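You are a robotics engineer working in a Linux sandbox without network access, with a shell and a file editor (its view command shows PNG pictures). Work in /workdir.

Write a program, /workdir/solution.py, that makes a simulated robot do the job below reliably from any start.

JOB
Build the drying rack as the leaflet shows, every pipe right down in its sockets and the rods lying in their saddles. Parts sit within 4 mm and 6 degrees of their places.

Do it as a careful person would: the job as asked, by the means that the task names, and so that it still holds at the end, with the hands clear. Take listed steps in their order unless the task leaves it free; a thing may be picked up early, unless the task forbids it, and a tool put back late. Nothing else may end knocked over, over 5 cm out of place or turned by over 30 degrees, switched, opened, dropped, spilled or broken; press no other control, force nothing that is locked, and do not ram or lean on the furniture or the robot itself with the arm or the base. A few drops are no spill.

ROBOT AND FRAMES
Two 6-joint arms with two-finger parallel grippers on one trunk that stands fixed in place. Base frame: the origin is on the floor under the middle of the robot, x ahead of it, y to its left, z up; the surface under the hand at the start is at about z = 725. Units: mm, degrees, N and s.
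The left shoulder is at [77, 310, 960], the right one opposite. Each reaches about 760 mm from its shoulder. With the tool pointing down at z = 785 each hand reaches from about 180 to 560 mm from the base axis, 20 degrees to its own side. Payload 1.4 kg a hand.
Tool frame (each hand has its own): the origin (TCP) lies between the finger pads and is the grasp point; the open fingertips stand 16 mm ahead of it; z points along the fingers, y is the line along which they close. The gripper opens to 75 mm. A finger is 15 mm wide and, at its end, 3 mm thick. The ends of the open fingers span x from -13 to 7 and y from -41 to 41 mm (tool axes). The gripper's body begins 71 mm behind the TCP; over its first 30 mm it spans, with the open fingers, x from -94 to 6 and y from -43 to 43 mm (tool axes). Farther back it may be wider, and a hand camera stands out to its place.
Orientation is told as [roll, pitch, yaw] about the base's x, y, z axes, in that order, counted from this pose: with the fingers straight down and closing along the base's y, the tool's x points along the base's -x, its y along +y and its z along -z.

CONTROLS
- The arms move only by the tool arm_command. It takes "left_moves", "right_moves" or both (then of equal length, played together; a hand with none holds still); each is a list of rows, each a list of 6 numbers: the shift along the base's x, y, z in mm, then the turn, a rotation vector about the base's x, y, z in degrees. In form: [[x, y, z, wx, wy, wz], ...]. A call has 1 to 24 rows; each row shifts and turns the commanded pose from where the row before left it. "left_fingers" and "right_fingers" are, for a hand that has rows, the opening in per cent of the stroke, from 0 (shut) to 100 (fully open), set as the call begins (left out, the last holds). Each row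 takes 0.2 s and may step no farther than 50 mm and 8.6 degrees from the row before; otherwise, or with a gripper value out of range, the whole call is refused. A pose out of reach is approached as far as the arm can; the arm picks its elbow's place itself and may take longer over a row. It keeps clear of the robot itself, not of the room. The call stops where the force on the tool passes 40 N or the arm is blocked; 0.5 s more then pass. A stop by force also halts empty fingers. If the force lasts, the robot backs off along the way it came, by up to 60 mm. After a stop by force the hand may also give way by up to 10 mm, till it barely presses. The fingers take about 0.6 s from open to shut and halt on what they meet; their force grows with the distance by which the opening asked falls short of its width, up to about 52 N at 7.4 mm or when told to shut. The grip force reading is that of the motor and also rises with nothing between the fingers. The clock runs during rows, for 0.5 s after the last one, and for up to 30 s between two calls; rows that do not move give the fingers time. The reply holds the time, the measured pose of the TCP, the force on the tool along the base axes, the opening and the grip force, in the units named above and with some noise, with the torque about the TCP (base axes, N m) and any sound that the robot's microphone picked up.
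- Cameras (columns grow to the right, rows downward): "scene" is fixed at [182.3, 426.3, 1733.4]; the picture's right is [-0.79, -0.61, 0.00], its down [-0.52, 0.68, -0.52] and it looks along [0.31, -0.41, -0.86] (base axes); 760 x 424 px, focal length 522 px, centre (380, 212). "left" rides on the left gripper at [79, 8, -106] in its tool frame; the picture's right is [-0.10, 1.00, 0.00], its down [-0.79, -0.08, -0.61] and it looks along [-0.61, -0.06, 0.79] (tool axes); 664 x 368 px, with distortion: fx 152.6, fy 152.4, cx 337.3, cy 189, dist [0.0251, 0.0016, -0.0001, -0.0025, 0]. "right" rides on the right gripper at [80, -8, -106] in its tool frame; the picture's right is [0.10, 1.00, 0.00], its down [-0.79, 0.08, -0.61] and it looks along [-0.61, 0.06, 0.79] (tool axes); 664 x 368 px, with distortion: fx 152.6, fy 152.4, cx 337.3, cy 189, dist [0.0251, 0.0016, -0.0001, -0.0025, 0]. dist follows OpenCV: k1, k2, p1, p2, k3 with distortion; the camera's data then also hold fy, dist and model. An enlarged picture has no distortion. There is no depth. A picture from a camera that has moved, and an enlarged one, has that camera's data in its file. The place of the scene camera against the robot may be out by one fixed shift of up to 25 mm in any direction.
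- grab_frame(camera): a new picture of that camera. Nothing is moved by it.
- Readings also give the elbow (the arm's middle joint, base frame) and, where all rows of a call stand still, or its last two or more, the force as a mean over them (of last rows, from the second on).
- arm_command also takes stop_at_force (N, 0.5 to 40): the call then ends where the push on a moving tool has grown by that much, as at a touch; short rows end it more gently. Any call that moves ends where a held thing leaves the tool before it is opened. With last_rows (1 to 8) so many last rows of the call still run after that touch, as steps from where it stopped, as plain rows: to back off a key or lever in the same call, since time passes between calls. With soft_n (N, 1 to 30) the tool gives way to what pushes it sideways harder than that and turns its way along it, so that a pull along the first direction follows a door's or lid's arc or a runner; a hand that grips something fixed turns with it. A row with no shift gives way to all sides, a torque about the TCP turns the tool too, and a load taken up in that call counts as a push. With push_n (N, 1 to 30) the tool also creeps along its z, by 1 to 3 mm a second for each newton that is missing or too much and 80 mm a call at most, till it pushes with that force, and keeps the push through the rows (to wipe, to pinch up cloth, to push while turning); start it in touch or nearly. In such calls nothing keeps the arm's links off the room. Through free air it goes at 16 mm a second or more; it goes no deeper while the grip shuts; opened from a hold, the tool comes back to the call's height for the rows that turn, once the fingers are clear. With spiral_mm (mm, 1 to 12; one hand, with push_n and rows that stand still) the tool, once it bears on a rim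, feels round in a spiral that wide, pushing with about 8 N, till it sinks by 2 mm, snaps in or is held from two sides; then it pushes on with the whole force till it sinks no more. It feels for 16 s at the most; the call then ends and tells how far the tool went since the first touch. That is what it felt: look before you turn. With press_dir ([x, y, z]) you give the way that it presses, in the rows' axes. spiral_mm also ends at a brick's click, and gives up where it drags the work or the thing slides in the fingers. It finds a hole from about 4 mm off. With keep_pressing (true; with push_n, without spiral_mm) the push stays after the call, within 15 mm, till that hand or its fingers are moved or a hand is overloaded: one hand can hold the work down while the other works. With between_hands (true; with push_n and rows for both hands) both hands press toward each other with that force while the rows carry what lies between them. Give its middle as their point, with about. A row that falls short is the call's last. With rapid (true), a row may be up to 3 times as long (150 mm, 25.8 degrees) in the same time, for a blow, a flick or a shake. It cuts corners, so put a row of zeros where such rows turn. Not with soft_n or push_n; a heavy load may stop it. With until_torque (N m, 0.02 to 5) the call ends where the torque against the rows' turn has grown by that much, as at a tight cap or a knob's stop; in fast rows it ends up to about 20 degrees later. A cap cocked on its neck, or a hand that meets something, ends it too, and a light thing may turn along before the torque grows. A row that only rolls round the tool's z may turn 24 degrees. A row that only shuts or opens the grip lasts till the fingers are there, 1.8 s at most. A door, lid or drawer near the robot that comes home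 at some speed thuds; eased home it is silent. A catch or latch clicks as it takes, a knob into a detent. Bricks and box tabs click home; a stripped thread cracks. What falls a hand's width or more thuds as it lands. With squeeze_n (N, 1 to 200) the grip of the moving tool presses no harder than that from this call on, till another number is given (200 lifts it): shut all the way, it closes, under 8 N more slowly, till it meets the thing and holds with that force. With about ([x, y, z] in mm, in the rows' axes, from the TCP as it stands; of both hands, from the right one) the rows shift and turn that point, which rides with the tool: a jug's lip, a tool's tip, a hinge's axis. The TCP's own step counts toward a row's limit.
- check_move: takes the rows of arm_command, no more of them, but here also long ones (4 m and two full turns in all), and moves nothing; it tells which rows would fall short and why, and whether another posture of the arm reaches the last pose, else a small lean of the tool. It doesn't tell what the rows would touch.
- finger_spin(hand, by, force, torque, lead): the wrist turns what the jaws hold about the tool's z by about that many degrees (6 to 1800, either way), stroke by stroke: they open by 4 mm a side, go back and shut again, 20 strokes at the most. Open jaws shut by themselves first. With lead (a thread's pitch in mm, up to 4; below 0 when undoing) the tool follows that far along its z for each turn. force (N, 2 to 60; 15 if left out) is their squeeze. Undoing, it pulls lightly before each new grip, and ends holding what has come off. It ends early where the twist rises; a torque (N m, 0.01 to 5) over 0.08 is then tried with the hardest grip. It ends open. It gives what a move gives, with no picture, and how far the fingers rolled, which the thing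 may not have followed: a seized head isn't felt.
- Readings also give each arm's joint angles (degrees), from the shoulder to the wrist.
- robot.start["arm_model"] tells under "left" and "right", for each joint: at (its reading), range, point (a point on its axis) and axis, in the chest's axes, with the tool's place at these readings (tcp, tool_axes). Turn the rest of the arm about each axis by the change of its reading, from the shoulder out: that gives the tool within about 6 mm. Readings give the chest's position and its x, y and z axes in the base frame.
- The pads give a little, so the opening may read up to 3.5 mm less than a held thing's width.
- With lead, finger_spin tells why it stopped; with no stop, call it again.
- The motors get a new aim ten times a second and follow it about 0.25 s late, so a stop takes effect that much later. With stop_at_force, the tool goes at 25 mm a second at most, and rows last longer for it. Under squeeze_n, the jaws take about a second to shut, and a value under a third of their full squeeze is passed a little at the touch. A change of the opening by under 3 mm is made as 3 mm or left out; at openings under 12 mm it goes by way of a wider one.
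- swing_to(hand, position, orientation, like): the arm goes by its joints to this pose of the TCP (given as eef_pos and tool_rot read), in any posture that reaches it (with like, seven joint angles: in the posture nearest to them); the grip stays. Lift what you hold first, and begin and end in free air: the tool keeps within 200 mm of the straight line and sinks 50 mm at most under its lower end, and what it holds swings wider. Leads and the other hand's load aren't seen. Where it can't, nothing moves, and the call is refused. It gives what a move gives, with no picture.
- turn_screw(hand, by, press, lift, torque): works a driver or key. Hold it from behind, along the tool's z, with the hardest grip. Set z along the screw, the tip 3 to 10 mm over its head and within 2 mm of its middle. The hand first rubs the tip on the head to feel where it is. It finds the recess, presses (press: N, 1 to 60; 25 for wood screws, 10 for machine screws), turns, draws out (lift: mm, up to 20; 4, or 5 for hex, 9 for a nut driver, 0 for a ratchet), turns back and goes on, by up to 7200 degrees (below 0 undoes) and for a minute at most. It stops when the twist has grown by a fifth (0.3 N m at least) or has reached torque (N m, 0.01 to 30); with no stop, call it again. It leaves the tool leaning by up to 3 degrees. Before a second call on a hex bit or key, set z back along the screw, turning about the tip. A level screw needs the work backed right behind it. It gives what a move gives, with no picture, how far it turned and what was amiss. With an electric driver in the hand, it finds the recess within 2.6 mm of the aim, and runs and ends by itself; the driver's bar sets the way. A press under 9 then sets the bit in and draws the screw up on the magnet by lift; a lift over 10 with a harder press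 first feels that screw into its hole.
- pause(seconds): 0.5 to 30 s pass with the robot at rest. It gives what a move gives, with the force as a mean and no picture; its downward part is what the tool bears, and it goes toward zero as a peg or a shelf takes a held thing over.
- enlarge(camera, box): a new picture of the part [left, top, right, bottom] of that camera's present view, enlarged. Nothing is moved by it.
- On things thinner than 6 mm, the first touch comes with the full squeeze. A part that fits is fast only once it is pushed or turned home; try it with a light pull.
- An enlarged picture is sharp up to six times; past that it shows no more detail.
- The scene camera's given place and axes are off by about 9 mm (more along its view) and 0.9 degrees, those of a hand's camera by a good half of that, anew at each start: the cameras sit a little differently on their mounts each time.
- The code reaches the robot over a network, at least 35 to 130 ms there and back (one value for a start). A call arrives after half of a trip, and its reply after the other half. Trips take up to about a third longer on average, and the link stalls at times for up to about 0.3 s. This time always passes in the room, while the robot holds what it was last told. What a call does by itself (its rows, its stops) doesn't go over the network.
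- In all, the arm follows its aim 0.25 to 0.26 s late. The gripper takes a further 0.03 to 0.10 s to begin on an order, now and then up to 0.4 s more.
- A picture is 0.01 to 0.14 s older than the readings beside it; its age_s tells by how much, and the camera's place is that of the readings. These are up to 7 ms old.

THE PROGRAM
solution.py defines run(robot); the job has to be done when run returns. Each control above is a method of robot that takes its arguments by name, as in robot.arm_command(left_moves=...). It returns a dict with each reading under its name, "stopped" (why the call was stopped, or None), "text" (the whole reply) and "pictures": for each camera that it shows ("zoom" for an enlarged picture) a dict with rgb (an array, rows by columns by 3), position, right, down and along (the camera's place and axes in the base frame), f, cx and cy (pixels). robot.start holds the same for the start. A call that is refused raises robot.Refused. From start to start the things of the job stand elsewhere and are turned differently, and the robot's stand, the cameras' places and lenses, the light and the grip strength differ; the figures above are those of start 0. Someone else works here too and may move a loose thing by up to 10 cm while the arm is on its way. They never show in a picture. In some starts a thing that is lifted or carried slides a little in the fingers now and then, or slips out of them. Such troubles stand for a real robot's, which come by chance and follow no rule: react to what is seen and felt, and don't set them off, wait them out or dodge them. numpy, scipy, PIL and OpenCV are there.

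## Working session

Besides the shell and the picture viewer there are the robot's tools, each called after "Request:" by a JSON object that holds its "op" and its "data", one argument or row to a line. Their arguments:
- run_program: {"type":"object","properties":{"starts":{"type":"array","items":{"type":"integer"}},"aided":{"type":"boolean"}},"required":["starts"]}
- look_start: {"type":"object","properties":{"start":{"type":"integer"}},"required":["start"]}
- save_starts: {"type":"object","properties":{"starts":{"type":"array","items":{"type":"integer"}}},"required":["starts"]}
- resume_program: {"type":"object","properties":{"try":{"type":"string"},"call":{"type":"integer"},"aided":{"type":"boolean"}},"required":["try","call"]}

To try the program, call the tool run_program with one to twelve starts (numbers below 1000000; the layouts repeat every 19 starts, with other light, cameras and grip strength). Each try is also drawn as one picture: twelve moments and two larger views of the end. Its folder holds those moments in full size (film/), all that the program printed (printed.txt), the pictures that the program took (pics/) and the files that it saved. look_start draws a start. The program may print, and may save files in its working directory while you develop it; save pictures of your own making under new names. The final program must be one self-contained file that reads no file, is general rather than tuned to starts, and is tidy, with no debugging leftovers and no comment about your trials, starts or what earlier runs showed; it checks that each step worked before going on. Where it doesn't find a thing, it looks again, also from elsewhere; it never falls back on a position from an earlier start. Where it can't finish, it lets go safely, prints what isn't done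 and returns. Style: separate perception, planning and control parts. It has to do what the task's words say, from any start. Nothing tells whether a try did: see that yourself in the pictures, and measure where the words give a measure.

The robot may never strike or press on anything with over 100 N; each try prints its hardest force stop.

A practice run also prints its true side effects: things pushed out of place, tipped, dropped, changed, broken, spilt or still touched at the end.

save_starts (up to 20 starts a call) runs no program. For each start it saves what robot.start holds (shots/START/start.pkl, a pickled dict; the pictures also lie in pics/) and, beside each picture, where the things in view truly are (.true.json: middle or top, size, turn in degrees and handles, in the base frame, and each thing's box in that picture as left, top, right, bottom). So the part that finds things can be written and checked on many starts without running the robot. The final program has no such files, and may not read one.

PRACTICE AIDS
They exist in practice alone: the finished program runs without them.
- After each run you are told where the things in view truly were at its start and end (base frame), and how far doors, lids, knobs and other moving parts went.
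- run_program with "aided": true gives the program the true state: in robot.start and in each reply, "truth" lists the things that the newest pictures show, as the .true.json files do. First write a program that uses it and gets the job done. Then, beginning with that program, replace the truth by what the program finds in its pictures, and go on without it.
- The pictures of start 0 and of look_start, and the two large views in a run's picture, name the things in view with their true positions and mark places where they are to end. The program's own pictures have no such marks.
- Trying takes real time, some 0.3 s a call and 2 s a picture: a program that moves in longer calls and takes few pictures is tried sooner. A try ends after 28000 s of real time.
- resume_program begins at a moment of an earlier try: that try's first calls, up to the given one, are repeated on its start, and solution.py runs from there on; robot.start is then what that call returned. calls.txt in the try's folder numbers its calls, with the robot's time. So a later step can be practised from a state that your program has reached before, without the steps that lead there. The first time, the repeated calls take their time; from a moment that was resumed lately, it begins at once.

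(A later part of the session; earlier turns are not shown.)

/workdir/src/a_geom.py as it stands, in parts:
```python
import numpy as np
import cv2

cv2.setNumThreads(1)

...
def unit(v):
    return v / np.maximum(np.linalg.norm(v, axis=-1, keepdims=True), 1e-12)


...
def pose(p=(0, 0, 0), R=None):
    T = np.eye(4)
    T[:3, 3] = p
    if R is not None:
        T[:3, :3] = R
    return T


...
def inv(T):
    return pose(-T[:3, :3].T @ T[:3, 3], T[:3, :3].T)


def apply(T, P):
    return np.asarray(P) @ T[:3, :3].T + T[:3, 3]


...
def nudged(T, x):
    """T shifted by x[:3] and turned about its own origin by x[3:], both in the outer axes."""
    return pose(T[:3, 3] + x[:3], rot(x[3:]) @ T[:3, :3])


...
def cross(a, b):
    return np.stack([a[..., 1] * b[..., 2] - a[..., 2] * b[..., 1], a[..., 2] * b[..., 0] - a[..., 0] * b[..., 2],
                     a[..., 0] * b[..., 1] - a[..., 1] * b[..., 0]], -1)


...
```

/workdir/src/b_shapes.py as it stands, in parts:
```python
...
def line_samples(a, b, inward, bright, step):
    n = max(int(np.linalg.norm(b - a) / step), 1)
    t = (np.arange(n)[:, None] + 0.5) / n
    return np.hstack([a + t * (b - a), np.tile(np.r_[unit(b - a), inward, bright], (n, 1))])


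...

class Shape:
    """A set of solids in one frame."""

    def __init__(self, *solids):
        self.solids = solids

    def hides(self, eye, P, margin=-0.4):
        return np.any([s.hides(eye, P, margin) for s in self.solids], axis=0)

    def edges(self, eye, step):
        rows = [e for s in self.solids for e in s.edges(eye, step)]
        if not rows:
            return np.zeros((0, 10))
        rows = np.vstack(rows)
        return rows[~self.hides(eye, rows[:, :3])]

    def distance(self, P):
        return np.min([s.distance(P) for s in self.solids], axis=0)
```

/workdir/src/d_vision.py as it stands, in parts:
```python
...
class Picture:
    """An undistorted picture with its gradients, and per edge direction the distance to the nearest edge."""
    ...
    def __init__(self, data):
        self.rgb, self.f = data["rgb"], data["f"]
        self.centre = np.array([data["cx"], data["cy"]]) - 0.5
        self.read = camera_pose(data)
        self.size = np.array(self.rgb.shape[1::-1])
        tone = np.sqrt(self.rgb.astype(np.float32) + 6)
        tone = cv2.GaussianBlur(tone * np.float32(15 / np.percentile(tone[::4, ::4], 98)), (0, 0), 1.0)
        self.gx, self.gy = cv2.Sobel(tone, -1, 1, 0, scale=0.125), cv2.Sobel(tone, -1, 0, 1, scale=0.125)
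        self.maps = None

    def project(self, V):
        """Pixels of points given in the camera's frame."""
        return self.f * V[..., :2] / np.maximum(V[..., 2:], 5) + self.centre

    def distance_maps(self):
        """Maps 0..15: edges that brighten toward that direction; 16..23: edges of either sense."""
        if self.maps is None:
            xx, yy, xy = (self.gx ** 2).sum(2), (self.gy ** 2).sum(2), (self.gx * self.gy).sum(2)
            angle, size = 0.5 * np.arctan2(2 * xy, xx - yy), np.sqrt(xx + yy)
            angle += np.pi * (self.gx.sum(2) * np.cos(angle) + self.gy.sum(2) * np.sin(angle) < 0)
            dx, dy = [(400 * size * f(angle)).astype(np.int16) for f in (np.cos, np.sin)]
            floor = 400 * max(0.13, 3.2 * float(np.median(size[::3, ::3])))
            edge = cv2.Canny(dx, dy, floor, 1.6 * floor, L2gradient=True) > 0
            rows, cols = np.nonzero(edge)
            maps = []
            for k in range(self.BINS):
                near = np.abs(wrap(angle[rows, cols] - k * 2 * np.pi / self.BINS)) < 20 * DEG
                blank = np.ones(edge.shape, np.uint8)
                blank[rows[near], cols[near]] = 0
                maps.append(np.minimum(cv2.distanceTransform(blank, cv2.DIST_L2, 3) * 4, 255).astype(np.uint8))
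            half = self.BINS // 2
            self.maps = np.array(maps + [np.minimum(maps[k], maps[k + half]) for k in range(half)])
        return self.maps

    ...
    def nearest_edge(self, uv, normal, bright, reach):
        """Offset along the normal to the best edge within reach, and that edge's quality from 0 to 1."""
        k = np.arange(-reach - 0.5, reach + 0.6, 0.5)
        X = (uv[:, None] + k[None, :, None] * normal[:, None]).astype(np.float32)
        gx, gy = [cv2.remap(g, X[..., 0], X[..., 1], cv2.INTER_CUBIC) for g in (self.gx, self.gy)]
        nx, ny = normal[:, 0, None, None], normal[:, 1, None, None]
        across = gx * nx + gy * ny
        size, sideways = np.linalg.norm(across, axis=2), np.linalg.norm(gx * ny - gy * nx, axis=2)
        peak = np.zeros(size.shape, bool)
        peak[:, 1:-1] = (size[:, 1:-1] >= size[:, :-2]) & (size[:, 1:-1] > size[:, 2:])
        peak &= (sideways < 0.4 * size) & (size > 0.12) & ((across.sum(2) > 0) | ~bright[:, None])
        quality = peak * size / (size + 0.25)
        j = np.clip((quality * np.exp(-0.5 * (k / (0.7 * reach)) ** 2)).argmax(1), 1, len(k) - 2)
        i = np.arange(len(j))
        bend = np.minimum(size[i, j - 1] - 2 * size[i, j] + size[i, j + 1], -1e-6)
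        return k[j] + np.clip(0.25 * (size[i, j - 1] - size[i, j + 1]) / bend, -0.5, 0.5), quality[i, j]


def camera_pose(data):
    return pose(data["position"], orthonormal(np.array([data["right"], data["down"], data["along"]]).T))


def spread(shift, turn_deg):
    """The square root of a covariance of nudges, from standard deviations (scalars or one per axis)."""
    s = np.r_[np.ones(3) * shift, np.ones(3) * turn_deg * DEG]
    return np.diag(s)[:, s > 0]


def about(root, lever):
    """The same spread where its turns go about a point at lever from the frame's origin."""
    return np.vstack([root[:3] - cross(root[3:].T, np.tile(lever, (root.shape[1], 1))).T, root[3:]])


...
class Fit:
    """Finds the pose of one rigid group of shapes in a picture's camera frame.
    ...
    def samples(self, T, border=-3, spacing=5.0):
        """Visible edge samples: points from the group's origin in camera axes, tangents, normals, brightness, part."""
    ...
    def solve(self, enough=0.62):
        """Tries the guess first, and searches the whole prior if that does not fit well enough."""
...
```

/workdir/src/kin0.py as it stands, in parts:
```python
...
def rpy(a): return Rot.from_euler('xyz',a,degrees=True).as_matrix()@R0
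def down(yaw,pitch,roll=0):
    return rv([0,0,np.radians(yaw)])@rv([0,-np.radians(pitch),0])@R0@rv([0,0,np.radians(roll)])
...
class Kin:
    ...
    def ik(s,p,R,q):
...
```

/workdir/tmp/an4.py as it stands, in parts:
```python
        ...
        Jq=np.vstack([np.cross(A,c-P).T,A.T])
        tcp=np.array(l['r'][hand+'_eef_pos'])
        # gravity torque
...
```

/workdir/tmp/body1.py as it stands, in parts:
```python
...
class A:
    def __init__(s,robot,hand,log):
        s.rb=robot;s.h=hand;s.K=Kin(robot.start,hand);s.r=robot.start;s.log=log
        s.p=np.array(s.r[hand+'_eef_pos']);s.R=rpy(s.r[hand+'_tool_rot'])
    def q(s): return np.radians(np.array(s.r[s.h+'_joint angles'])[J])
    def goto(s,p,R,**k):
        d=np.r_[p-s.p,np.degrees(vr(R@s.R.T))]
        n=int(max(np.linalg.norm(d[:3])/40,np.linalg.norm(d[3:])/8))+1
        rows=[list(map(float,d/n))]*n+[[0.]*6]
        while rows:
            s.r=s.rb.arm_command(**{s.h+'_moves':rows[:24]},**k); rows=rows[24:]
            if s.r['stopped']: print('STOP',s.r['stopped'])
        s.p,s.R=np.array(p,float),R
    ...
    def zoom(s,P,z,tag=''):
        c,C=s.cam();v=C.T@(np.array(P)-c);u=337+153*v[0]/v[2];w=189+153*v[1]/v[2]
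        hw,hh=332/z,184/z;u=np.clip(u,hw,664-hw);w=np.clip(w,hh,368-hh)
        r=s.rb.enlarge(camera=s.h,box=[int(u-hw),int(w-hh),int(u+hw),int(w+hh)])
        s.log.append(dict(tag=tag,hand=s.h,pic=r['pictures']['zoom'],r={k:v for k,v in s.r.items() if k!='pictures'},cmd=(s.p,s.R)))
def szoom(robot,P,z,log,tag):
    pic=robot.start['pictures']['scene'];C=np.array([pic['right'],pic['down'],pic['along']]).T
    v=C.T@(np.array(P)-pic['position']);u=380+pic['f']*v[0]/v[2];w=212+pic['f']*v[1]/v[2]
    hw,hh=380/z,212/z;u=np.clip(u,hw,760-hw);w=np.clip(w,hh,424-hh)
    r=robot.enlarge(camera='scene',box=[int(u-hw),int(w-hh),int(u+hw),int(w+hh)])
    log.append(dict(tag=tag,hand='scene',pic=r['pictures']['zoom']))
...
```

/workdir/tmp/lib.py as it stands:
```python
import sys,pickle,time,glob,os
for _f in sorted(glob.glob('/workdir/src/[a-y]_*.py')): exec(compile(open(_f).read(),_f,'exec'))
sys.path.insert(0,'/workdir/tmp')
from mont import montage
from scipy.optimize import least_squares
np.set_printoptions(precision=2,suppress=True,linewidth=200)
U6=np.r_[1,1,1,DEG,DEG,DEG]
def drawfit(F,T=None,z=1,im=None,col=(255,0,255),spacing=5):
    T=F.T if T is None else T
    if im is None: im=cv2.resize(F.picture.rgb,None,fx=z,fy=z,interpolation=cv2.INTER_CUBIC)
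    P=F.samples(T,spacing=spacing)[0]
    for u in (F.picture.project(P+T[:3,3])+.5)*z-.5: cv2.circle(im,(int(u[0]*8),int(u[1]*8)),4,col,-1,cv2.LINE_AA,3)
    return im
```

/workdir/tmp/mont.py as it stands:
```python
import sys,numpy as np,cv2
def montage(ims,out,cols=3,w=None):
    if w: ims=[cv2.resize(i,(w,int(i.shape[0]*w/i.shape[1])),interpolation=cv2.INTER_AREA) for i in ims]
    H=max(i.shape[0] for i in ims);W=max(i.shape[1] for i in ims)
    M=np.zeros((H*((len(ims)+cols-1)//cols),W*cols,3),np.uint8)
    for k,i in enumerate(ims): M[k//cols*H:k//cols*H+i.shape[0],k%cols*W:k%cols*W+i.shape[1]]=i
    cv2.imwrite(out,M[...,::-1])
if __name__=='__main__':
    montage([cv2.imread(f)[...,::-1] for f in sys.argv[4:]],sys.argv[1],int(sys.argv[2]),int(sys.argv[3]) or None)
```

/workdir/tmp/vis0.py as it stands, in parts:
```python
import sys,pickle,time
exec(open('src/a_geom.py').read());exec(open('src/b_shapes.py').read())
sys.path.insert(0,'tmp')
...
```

```bash
cd /workdir
python3 - <<'EOF'
s=open('/workdir/tmp/body1.py').read().split('def run(')[0]
s+='''
def run(robot):
    log=[]
    T=robot.start['truth']
    get=lambda n:[np.array(t['centre']) for t in T if t['name']==n]
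    L=A(robot,'left',log);Rr=A(robot,'right',log)
    def view(a,P,d,pitch,dy,z,tag,roll=0):
        P=np.array(P,float);sg=1 if a.h=='left' else -1
        yaw=np.degrees(np.arctan2(P[1]-sg*300,P[0]-60))+dy
        R=down(yaw,pitch,roll);p=P-R[:,2]*d+R[:,0]*d*.1
        q,e=a.K.ik(p,R,a.q())
        if e>1: print('skip',tag);return
        a.goto(p,R);a.zoom(P,z,tag)
    for a in (L,Rr):
        a.goto(np.array([330,300 if a is L else -300,960.]),down(0,0))
        for o in (100,60,30,0,100):
            a.goto(a.p,a.R,**{a.h+'_fingers':o});a.goto(a.p,a.R)
            r=robot.enlarge(camera=a.h,box=[230,140,446,260]);log.append(dict(tag='finger',hand=a.h,pic=r['pictures']['zoom'],r={k:v for k,v in a.r.items() if k!='pictures'}))
    tee=min(get('tee rail'),key=lambda p:p[0]);print(tee)
    for pitch,dy,d in ((0,0,150),(10,-40,130),(0,50,130),(20,0,110)):
        view(L,tee,d,pitch,dy,2,'tee')
    L.goto(L.p+[0,0,100],L.R)
    P=np.mean(get('short pipe')+get('long pipe'),0)
    for pitch,dy,d in ((10,0,170),(30,30,170),(30,-30,170)):
        view(L,P,d,pitch,dy,2,'block')
    for el in get('elbow rail'):
      for pitch,dy,d in ((10,0,150),(30,40,130),(30,-40,130),(20,70,120)):
        view(Rr,el,d,pitch,dy,2.3,'elbow')
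    P=np.mean(get('drying rod'),0)
    for pitch,dy,d in ((10,0,170),(30,30,130),(35,-30,110),(25,60,130)):
        view(Rr,P,d,pitch,dy,1.8,'rod')
    Rr.goto(np.array([400,-130,1000.]),down(75,50))
    for yaw,pitch,roll in ((0,0,0),(0,30,0),(-20,10,-70),(0,10,80),(-60,60,0)):
        L.goto(np.array([420,130,980.]),down(yaw,pitch,roll))
        P=L.p-L.R[:,2]*100
        Rr.zoom(P,2,'grip');log[-1]['r']={k:v for k,v in L.r.items() if k!='pictures'}
        szoom(robot,P,1.8,log,'grip');log[-1]['r']={k:v for k,v in L.r.items() if k!='pictures'}
    pickle.dump((robot.start,log),open('log.pkl','wb'))
'''
open('/workdir/solution.py','w').write(open('/workdir/src/kin0.py').read()+s)
EOF
```

```text
(no output)
```

Request:
{"op": "run_program", "data": {
  "starts": [9],
  "aided": true
}}

```text
start 9: the program ran to its end; ended at 91 s after 87 calls; force stops 0; side effects: none; picture: runs/005_start9/film.png
truly, at the start (base frame, mm): drying rack base middle [483.0, 98.0, 745.0], turned -80.0 degrees; long pipe middle [480.0, 388.0, 794.0], turned -88.0 degrees; long pipe middle [482.0, 332.0, 794.0], turned -88.0 degrees; long pipe middle [540.0, 390.0, 794.0], turned -88.0 degrees; long pipe middle [542.0, 334.0, 794.0], turned -88.0 degrees; tee rail middle [258.0, 374.0, 750.0], turned 9.0 degrees; drying rod middle [480.0, -102.0, 748.0], turned 0.0 degrees; tee rail middle [472.0, 465.0, 750.0], turned 83.0 degrees; drying rod middle [480.0, -142.0, 748.0], turned 0.0 degrees; short pipe middle [360.0, 383.0, 779.0], turned -88.0 degrees; short pipe middle [362.0, 327.0, 779.0], turned -88.0 degrees; short pipe middle [420.0, 386.0, 779.0], turned -88.0 degrees; short pipe middle [422.0, 330.0, 779.0], turned -88.0 degrees; elbow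 rail middle [471.0, -312.0, 750.0], turned 63.0 degrees; drying rod middle [480.0, -182.0, 748.0], turned 0.0 degrees; elbow rail middle [485.0, -433.0, 750.0], turned -75.0 degrees
truly, at the end (base frame, mm): drying rack base middle [483.0, 98.0, 745.0], turned -80.0 degrees; long pipe middle [480.0, 388.0, 794.0], turned -88.0 degrees; long pipe middle [482.0, 332.0, 794.0], turned -88.0 degrees; long pipe middle [540.0, 390.0, 794.0], turned -88.0 degrees; long pipe middle [542.0, 334.0, 794.0], turned -88.0 degrees; tee rail middle [258.0, 374.0, 750.0], turned 9.0 degrees; drying rod middle [480.0, -102.0, 748.0], turned 0.0 degrees; tee rail middle [472.0, 465.0, 750.0], turned 83.0 degrees; drying rod middle [480.0, -142.0, 748.0], turned 0.0 degrees; short pipe middle [360.0, 383.0, 779.0], turned -88.0 degrees; short pipe middle [362.0, 327.0, 779.0], turned -88.0 degrees; short pipe middle [420.0, 386.0, 779.0], turned -88.0 degrees; short pipe middle [422.0, 330.0, 779.0], turned -88.0 degrees; elbow rail middle [471.0, -312.0, 750.0], turned 63.0 degrees; drying rod middle [480.0, -182.0, 748.0], turned 0.0 degrees; elbow rail middle [485.0, -433.0, 750.0], turned -75.0 degrees
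[258. 374. 750.]
```

```bash
cd /workdir; python3 -c "
import sys;sys.path.insert(0,'tmp')
from mont import *
import pickle
st,log=pickle.load(open('runs/005_start9/log.pkl','rb'))
print([(i,l['tag']) for i,l in enumerate(log)])
g=lambda t:[l['pic']['rgb'] for l in log if l['tag']==t]
montage([g('finger')[5],g('finger')[7],g('tee')[1],g('tee')[3],g('elbow')[1],g('elbow')[3],g('rod')[1],g('rod')[2]],'tmp/a.png',2)
G=[(255*(i/255.)**.55).astype('uint8') for i in g('grip')]
montage([G[i] for i in (0,1,4,5,6,9)],'tmp/b.png',2)
"
```

```text
[(0, 'finger'), (1, 'finger'), (2, 'finger'), (3, 'finger'), (4, 'finger'), (5, 'finger'), (6, 'finger'), (7, 'finger'), (8, 'finger'), (9, 'finger'), (10, 'tee'), (11, 'tee'), (12, 'tee'), (13, 'tee'), (14, 'block'), (15, 'block'), (16, 'block'), (17, 'elbow'), (18, 'elbow'), (19, 'elbow'), (20, 'elbow'), (21, 'elbow'), (22, 'elbow'), (23, 'elbow'), (24, 'elbow'), (25, 'rod'), (26, 'rod'), (27, 'rod'), (28, 'rod'), (29, 'grip'), (30, 'grip'), (31, 'grip'), (32, 'grip'), (33, 'grip'), (34, 'grip'), (35, 'grip'), (36, 'grip'), (37, 'grip'), (38, 'grip')]
```

View /workdir/tmp/a.png

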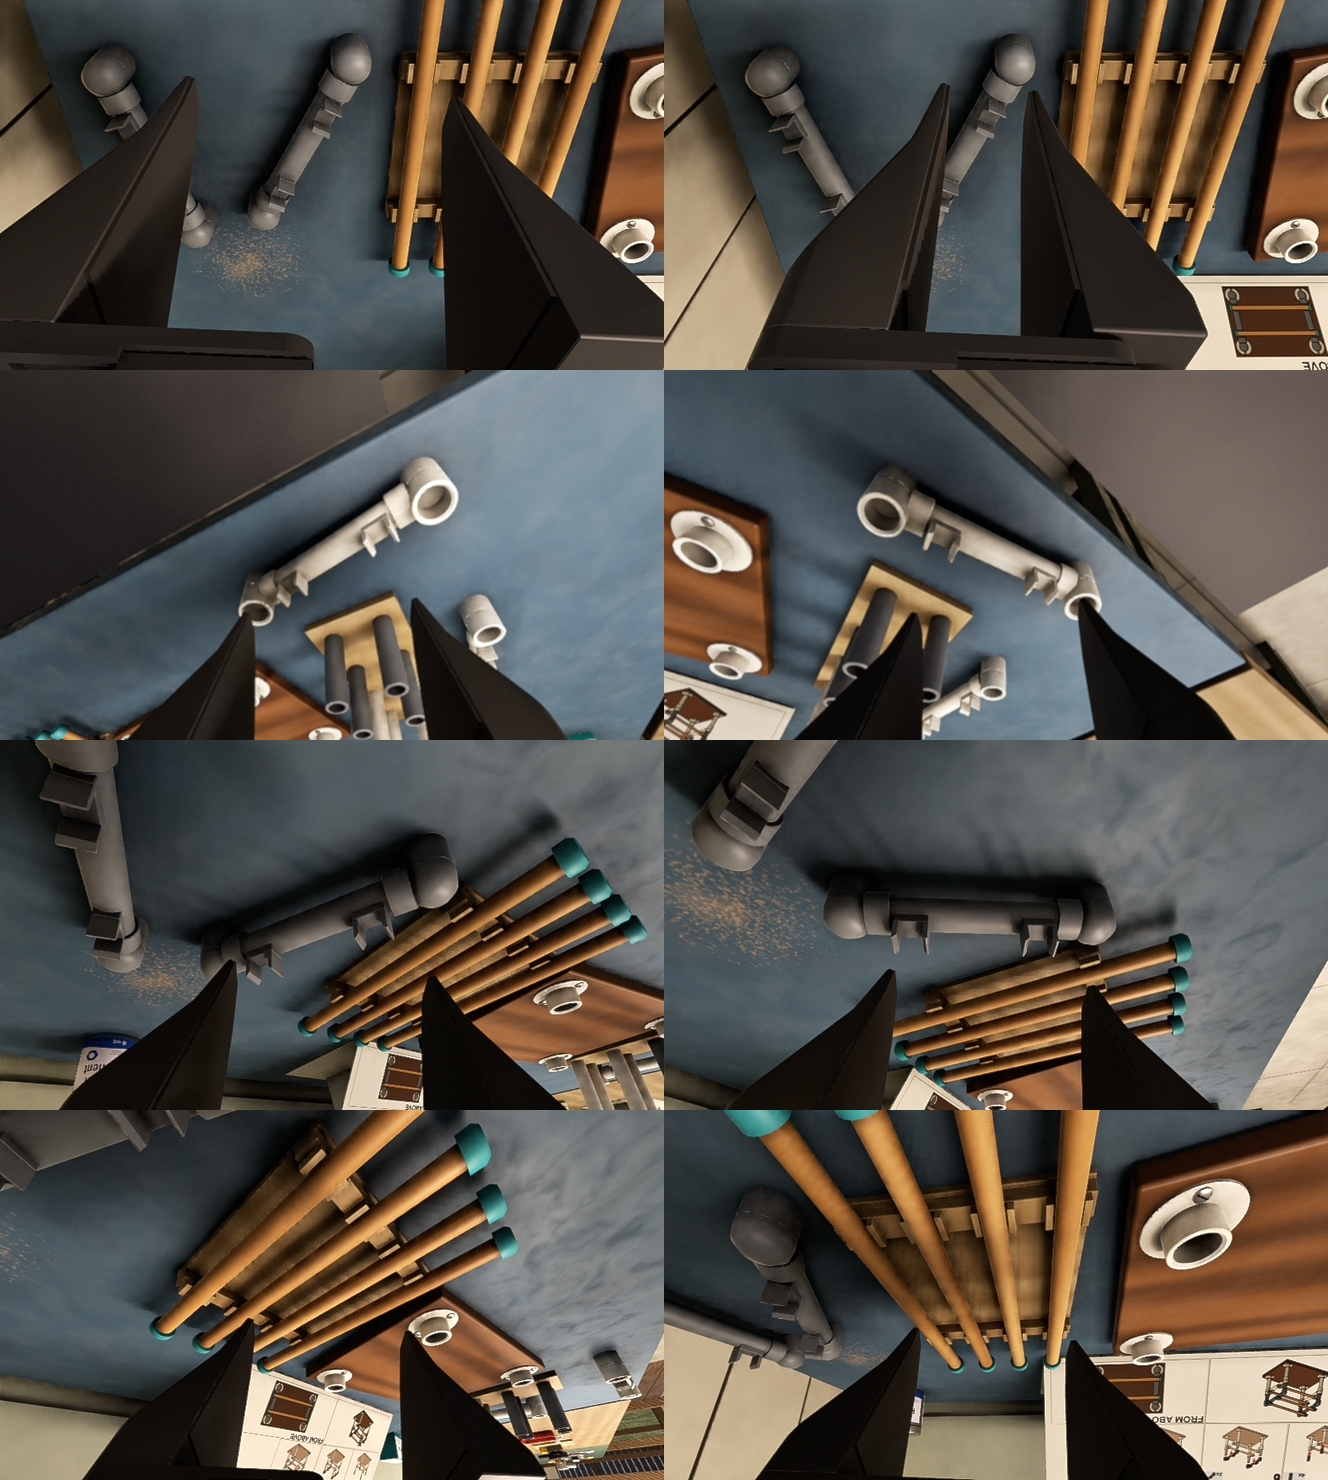

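View /workdir/tmp/b.png

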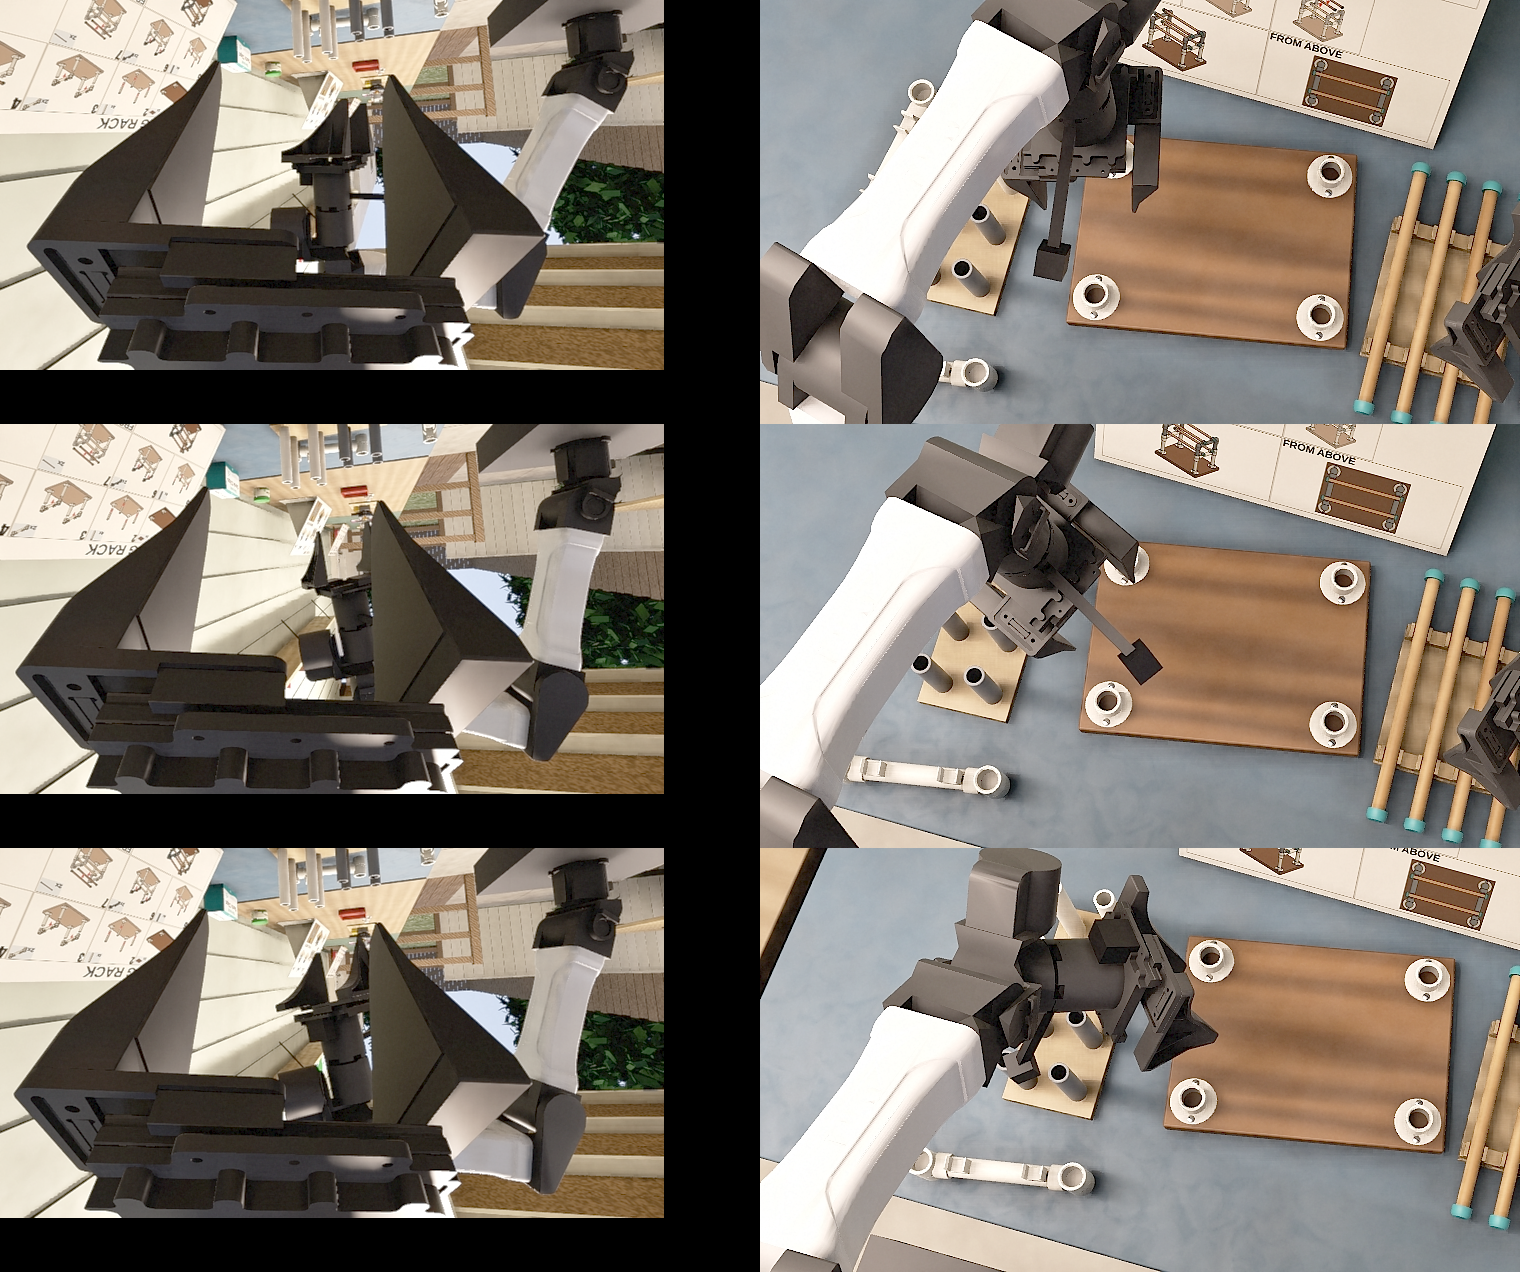

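```bash
cd /workdir; cat > tmp/an5.py <<'EOF'
exec(open('tmp/lib.py').read())
sys.path.insert(0,'src');from kin0 import rpy
st,log=pickle.load(open('runs/005_start9/log.pkl','rb'))
ims=[]
for i in (5,7):
    l=log[i];p=Picture(l['pic']);h=l['hand']
    M=inv(pose(l['r'][h+'_eef_pos'],rpy(l['r'][h+'_tool_rot'])))@p.read
    print(l['r'][h+'_width'],p.f,p.centre,M)
    im=cv2.resize((255*np.clip(p.rgb/150.,0,1)**.8).astype('uint8'),None,fx=2,fy=2,interpolation=cv2.INTER_CUBIC)[100:]
    for x in range(0,664,50): cv2.line(im,(2*x,0),(2*x,8),(255,255,0));cv2.putText(im,str(x),(2*x,20),0,.4,(255,255,0))
    for y in range(100,370,50):
        cv2.putText(im,str(y),(0,2*y-100),0,.4,(255,255,0))
        for x in range(0,664,50): cv2.circle(im,(2*x,2*y-100),1,(255,255,0),-1)
    ims.append(im)
montage(ims,'tmp/a.png',1)
print([l['r'][l['hand']+'_width'] for l in log[:10]])
EOF
python3 tmp/an5.py
```

```text
75.0 472.5 [327.6 150.8] [[   0.1    -0.79   -0.61   79.45]
 [   1.      0.08    0.06   -7.6 ]
 [   0.     -0.61    0.79 -105.59]
 [   0.      0.      0.      1.  ]]
23.1 472.5 [327.6 150.8] [[   0.1    -0.79   -0.61   79.45]
 [   1.      0.08    0.06   -7.5 ]
 [   0.     -0.61    0.79 -105.69]
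 [   0.      0.      0.      1.  ]]
[75.0, 44.9, 23.1, 0.0, 75.0, 75.0, 44.9, 23.1, 0.0, 75.0]
```

View /workdir/tmp/a.png

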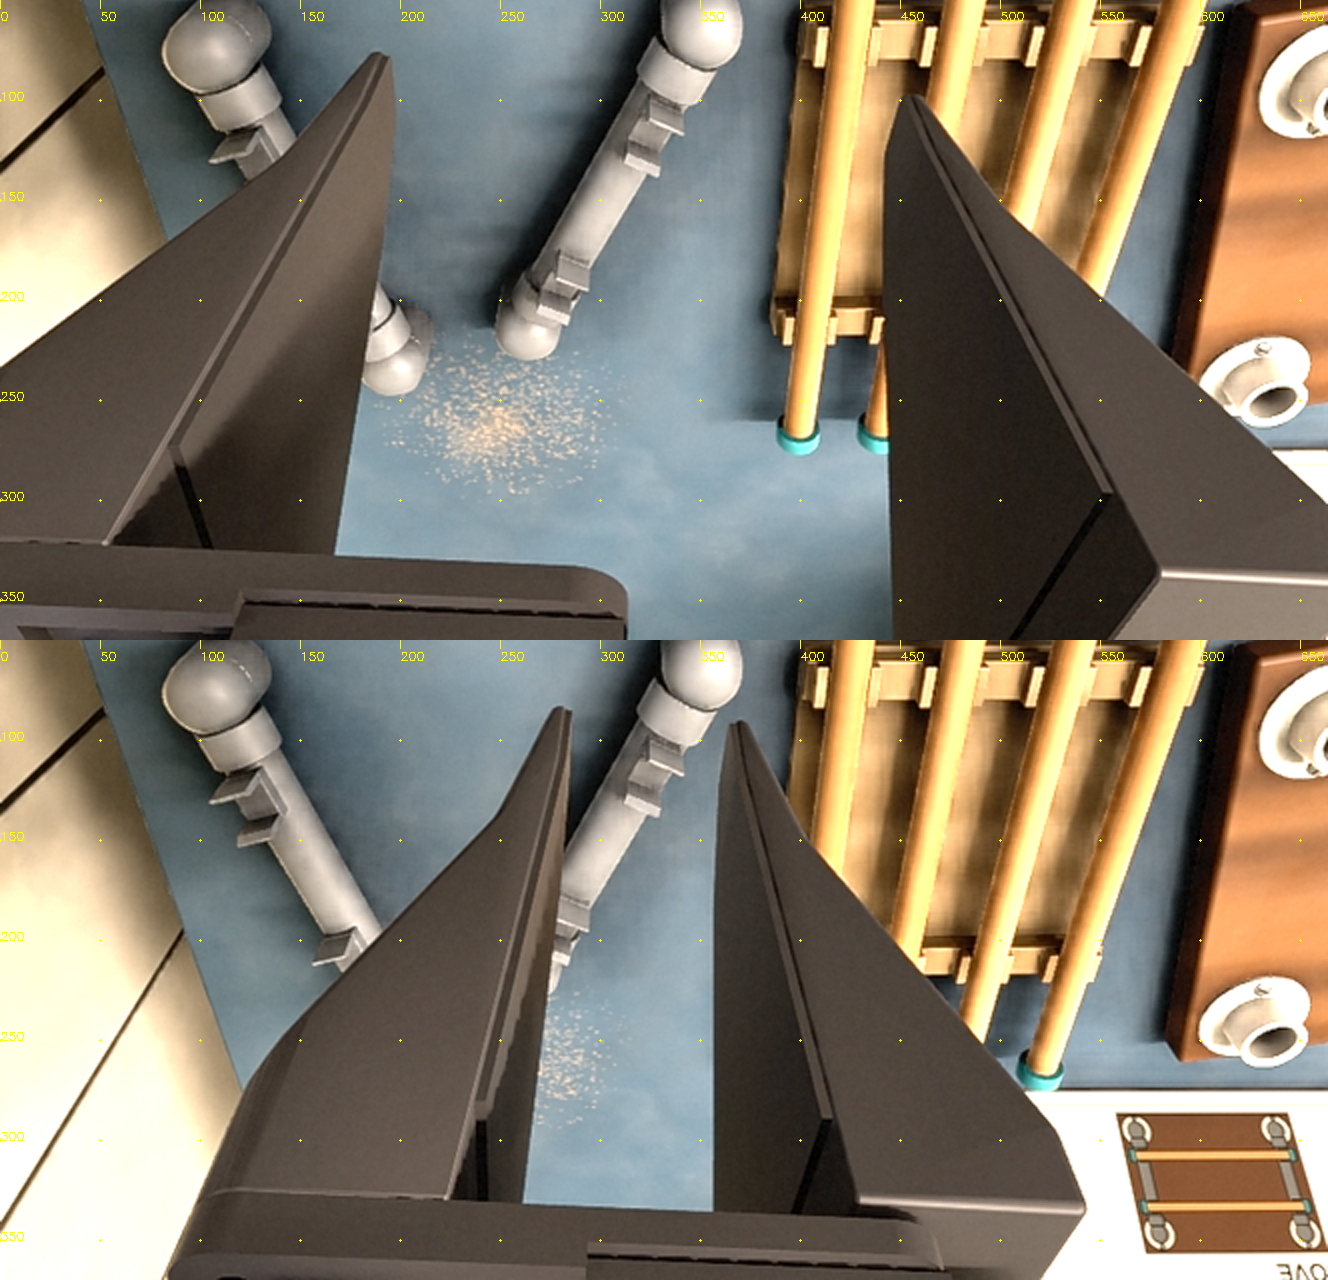

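```bash
cd /workdir; cat > tmp/an6.py <<'EOF'
exec(open('tmp/lib.py').read())
sys.path.insert(0,'src');from kin0 import rpy
st,log=pickle.load(open('runs/005_start9/log.pkl','rb'))
l=log[5];p=Picture(l['pic']);h='right'
M=inv(pose(l['r'][h+'_eef_pos'],rpy(l['r'][h+'_tool_rot'])))@p.read
pts={'tip':([(388,57),(908,95),(571,712),(731,723)],0),'tipout':([(372,52),(922,97),(555,707),(743,723)],None),
'kink':([(396,120),(885,155),(571,770),(718,790)],0),'padnear':([(180,450),(1100,490),(486,1105),(820,1118)],0),
'basein':([(107,542),(1160,573),(447,1197),(860,1200)],None),'outkink':([(300,140),(1000,205),(497,815),(810,840)],None),
'outbase':([None,None,(270,1055),(1055,1132)],None),'outbase2':([None,None,(210,1192),(1085,1210)],None)}
def px(u,k): return np.array([u[0]/2-.25,(u[1]-640*(k>1))/2+50-.25])
def f(x):
    C=inv(nudged(M,x[:6]*U6));r=list(x[:6]/[1,5,1,.4,.4,.4]*[10,1,10,1,1,1])
    for (n,(us,dy)),P in zip(pts.items(),x[6:].reshape(-1,3)):
        if dy==0: r.append(P[1]*10)
        if n.startswith('outbase'): r.append((P[0]-4)*.5)
        for k,u in enumerate(us):
            if u: r+=list(p.project(apply(C,[P[0],(-1,1)[k%2]*((75,23.1)[k//2]/2+P[1]),P[2]]))-px(u,k))
    return np.array(r)
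s=least_squares(f,np.zeros(6+3*len(pts)));print(s.x[:6],np.abs(s.fun).max())
for n,P in zip(pts,s.x[6:].reshape(-1,3)):print(n,P)
C=nudged(M,s.x[:6]*U6)
for u,k in (((335,553),0),((892,640),1),((522,1202),2),((713,1211),3),((373,300),0),((884,300),1)):
    d=C[:3,:3]@np.r_[(px(u,k)-p.centre)/p.f,1];y=(-1,1)[k%2]*(75,23.1)[k//2]/2;print('far edge',C[:3,3]+d*(y-C[1,3])/d[1])
EOF
python3 tmp/an6.py
```

```text
[-0.06  0.8  -0.   -0.48 -0.68  0.33] 11.562235218645185
tip [ 9.36  0.   12.02]
tipout [ 9.48  2.15 12.36]
kink [-2.66 -0.02 13.73]
padnear [ 13.96   0.84 -58.41]
basein [  9.34   5.31 -63.49]
outkink [ 6.12  8.3  -8.23]
outbase [ 19.52  18.78 -60.76]
outbase2 [ 10.93  23.15 -64.71]
far edge [-36.26 -37.5  -37.31]
far edge [-43.92  37.5  -41.98]
far edge [ -5.78 -11.55 -55.38]
far edge [-32.75  11.55 -39.55]
far edge [-18.6  -37.5   -8.43]
far edge [-17.14  37.5   -3.28]
```

```bash
cd /workdir; sed -i "s/if dy==0: r.append(P\[1\]\*10)/pass/; s/'basein':(\[(107,542),(1160,573),(447,1197),(860,1200)\]/'basein':([None,(1160,573),None,(860,1200)]/" tmp/an6.py; python3 - <<'EOF'
s=open('/workdir/tmp/an6.py').read()
s=s.replace("for n,P in zip(pts,s.x[6:].reshape(-1,3)):print(n,P)","for n,P in zip(pts,s.x[6:].reshape(-1,3)):print(n,P)\nprint(s.fun)")
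open('/workdir/tmp/an6.py','w').write(s)
EOF
python3 tmp/an6.py
```

```text
[-0.04 -0.73 -0.   -0.74 -0.54 -0.27] 8.630896616847679
tip [ 9.3   0.18 12.92]
tipout [ 9.36  2.37 13.36]
kink [-1.96 -0.16 13.45]
padnear [  8.35   3.74 -54.07]
basein [  9.98   4.82 -62.8 ]
outkink [ 6.37  8.37 -7.96]
outbase [ 16.39  20.53 -58.12]
outbase2 [  8.19  24.69 -62.8 ]
[-0.41 -0.15 -0.   -1.86 -1.34 -0.69  0.56 -1.09 -0.36  1.75  0.65 -0.87  1.26  0.43  1.03 -0.2  -0.41  0.4   1.13  0.04  2.6   0.1   0.7  -0.36  0.04  1.51  0.03  1.54  0.9  -2.55  2.84 -1.89  0.38
  2.64  0.92 -1.29  3.34  1.29 -0.02  0.32  0.01 -0.31 -5.13  6.16 -1.91  0.6   0.26 -3.42 -2.93 -4.23  6.19 -2.25  8.23 -1.56 -8.63  2.09 -0.44 -5.47 -1.07  5.88]
far edge [-36.46 -37.5  -36.84]
far edge [-43.07  37.5  -41.97]
far edge [  3.51 -11.55 -60.6 ]
far edge [-32.55  11.55 -39.25]
far edge [-18.53 -37.5   -8.18]
far edge [-16.46  37.5   -3.16]
```

```bash
cd /workdir; python3 - <<'EOF'
s=open('src/b_shapes.py').read()
s=s.replace('''class Shape:
''','''class Hull:
    """The convex hull of some points; it has no edges of its own."""

    def __init__(self, points):
        self.planes = np.unique(ConvexHull(points).equations.round(6), axis=0)

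    def edges(self, eye, step):
        return []

    def hides(self, eye, P, margin):
        along = (P - eye) @ self.planes[:, :3].T
        along = np.where(np.abs(along) < 1e-9, 1e-9, along)
        t = (margin - self.planes[:, 3] - self.planes[:, :3] @ eye) / along
        return np.where(along < 0, t, 0).max(1) < np.where(along > 0, t, 1).min(1).clip(max=1)

    def distance(self, P):
        return (P @ self.planes[:, :3].T + self.planes[:, 3]).max(1)


class Outline:
    """A chain of edges round something dark that lies toward the point inside; it has no body."""

    def __init__(self, points, inside):
        self.points, self.inside = np.array(points, float), np.array(inside, float)

    def edges(self, eye, step):
        return [line_samples(a, b, unit((a + b) / 2 - self.inside), 1, step)
                for a, b in zip(self.points, self.points[1:])]

    def hides(self, eye, P, margin):
        return np.zeros(len(P), bool)


class Shape:
''')
open('src/b_shapes.py','w').write(s)
s=open('src/a_geom.py').read()
s=s.replace("import cv2\n","import cv2\nfrom scipy.spatial import ConvexHull\n")
open('src/a_geom.py','w').write(s)
s=open('src/d_vision.py').read()
a=s.index("        tone = np.sqrt(self.rgb");b=s.index("        self.maps = None")
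s=s[:a]+'''        level = (self.rgb.astype(np.float32) + 6) / np.float32(np.percentile(self.rgb[::4, ::4], 98) + 6)
        self.light = cv2.GaussianBlur(level * level, (0, 0), 1.0)
        self.gx, self.gy = gradients(self.light)
        self.tone = cv2.GaussianBlur(15 * np.sqrt(level), (0, 0), 1.0)
'''+s[b:]
s=s.replace('''            xx, yy, xy = (self.gx ** 2).sum(2), (self.gy ** 2).sum(2), (self.gx * self.gy).sum(2)''','''            gx, gy = gradients(self.tone)
            xx, yy, xy = (gx * gx).sum(2), (gy * gy).sum(2), (gx * gy).sum(2)''')
s=s.replace("(self.gx.sum(2) * np.cos(angle) + self.gy.sum(2)","(gx.sum(2) * np.cos(angle) + gy.sum(2)")
a=s.index("        gx, gy = [cv2.remap");b=s.index("        j = np.clip((quality")
s=s[:a]+'''        gx, gy, light = [cv2.remap(g, X[..., 0], X[..., 1], cv2.INTER_CUBIC, borderMode=cv2.BORDER_REPLICATE)
                         for g in (self.gx, self.gy, self.light)]
        nx, ny = normal[:, 0, None, None], normal[:, 1, None, None]
        across = gx * nx + gy * ny
        size, sideways = np.linalg.norm(across, axis=2), np.linalg.norm(gx * ny - gy * nx, axis=2)
        contrast = size * 3.75 / np.maximum(light.mean(2), 1e-3) ** 0.75
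        peak = np.zeros(size.shape, bool)
        peak[:, 1:-1] = (size[:, 1:-1] >= size[:, :-2]) & (size[:, 1:-1] > size[:, 2:])
        peak &= (sideways < 0.4 * size) & (contrast > 0.12) & ((across.sum(2) > 0) | ~bright[:, None])
        quality = peak * contrast / (contrast + 0.25)
'''+s[b:]
s=s.replace('''def camera_pose(data):''','''def gradients(image):
    return cv2.Sobel(image, -1, 1, 0, scale=0.125), cv2.Sobel(image, -1, 0, 1, scale=0.125)


def camera_pose(data):''')
open('src/d_vision.py','w').write(s)
EOF
cat > tmp/an7.py <<'EOF'
exec(open('tmp/lib.py').read())
sys.path.insert(0,'src');from kin0 import rpy
def outline(d,w):
    S=[]
    for s in(-1,1):
        P=[(d[0],0,-30),(d[1],0,-3),(d[2],0,d[3]),(d[4],0,d[3]),(d[4],d[5],d[3]),(d[6],d[7],d[8]),(d[9],d[10],-45)]
        S.append(Outline([(x,s*(w/2+y+d[11]),z) for x,y,z in P],(0,s*(w/2+3),-15)))
    return Shape(*S)
def undist(d):
    K=np.array([[d['f'],0,d['cx']-.5],[0,d['fy'],d['cy']-.5],[0,0,1]]);f=380;K2=np.array([[f,0,249.5],[0,f,99.5],[0,0,1]])
    m=cv2.initUndistortRectifyMap(K,np.array(d['dist']),None,K2,(500,260),cv2.CV_32FC1)
    return dict(d,rgb=cv2.remap(d['rgb'],*m,cv2.INTER_CUBIC),f=f,cx=250,cy=100)
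cams={}
def add(key,pic,r,h,wt):
    p=Picture(pic);G=inv(p.read)@pose(r[h+'_eef_pos'],rpy(r[h+'_tool_rot']))
    cams.setdefault(key,dict(G=G,z=np.zeros(6),v=[]))['v'].append((p,r[h+'_width'],wt))
st,log=pickle.load(open('runs/005_start9/log.pkl','rb'))
for l in log[:10]:
    if l['r'][l['hand']+'_width']>1: add((9,l['hand']),l['pic'],l['r'],l['hand'],3)
for i in range(19):
    st=pickle.load(open(f'shots/{i}/start.pkl','rb'))
    for h in('left','right'): add((i,h),undist(st['pictures'][h]),st,h,.3)
d=np.array([-39,-21,-6,16,5.5,2.3,3,8.3,-5,5,20,0.]);d0=d.copy()
for c in cams.values():
    c['root']=about(spread(3,.35),-c['G'][:3,3])
    p,w,_=c['v'][0];F=Fit(p,[(outline(d,w),np.eye(4))],c['G'],c['root']).solve(.9);c['z']=F.z
for it in range(12):
    H=np.eye(len(d))/9;g=(d0-d)/9;keep=[];sc=[]
    for c in cams.values():
        A=np.eye(6);B=np.zeros((6,len(d)));ga=-c['z'].copy()
        for p,w,wt in c['v']:
            T=nudged(c['G'],c['root']@c['z']);mk=lambda d:Fit(p,[(outline(d,w),np.eye(4))],T,c['root'])
            P,_,n,br,_=mk(d).samples(T);V=P+T[:3,3];L=5 if it<4 else 3
            gap,q=p.nearest_edge(p.project(V),n,br,L);ww=wt*q/(1+(gap/(L/2))**2)**2;sc.append((q*(abs(gap)<1)).mean())
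            slope=np.c_[n,-(n*V[:,:2]).sum(1)/V[:,2]]*(p.f/V[:,2:]);Jp=np.hstack([slope,cross(P,slope)])@c['root'];Jd=[]
            for k in range(len(d)):
                e=d.copy();e[k]+=.02;P2=mk(e).samples(T,border=5)[0];D=np.linalg.norm(P[:,None]-P2[None],axis=2)
                Jd.append(((P2[D.argmin(1)]-P)*slope).sum(1)/.02*(D.min(1)<.05))
            Jd=np.array(Jd).T
            A+=Jp.T@(Jp*ww[:,None]);B+=Jp.T@(Jd*ww[:,None]);ga+=Jp.T@(ww*gap);H+=Jd.T@(Jd*ww[:,None]);g+=Jd.T@(ww*gap)
        Ai=np.linalg.inv(A);H-=B.T@Ai@B;g-=B.T@Ai@ga;keep.append((Ai,B,ga))
    s=np.linalg.solve(H,g);d+=s
    for c,(Ai,B,ga) in zip(cams.values(),keep): c['z']=c['z']+Ai@(ga-B@s)
    if it%3==2: print(np.mean(sc).round(2),d)
X=np.array([c['root']@c['z']/U6 for c in cams.values()]);print(X.mean(0),X.std(0));print(X[:2],np.sort(sc).round(2))
ims=[]
for c in list(cams.values())[:2]:
    for p,w,_ in (c['v'][0],c['v'][2]):
        ims.append(drawfit(Fit(p,[(outline(d,w),np.eye(4))],nudged(c['G'],c['root']@c['z']),c['root'])))
montage(ims,'tmp/a.png',2)
EOF
python3 tmp/an7.py
```

```text
0.66 [-40.69 -24.2   -7.84  17.71   4.65   2.47   5.7    6.8  -11.19   5.69  20.83   0.48]
0.65 [-40.99 -24.48  -7.99  18.04   4.56   2.48   5.49   6.91 -10.86   5.51  21.08   0.47]
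0.65 [-40.86 -24.34  -7.94  17.89   4.56   2.5    5.44   6.97 -10.94   5.47  21.1    0.44]
0.65 [-40.73 -24.21  -7.84  17.86   4.66   2.5    5.53   6.97 -10.96   5.54  21.13   0.43]
[ 0.13 -0.58  0.98  0.03  0.01  0.04] [2.97 3.19 5.02 0.16 0.18 0.27]
[[ 1.13 -1.17  1.41 -0.   -0.5  -0.23]
 [-0.86 -3.08 -4.   -0.07 -0.31 -0.51]] [0.27 0.31 0.35 0.43 0.5  0.51 0.55 0.56 0.58 0.61 0.61 0.62 0.62 0.63 0.63 0.63 0.65 0.66 0.66 0.66 0.67 0.67 0.67 0.68 0.68 0.69 0.69 0.7  0.7  0.71 0.71 0.72 0.73 0.73 0.73 0.73 0.74 0.74 0.74
 0.76 0.76 0.77 0.79 0.79 0.8  0.8 ]
```

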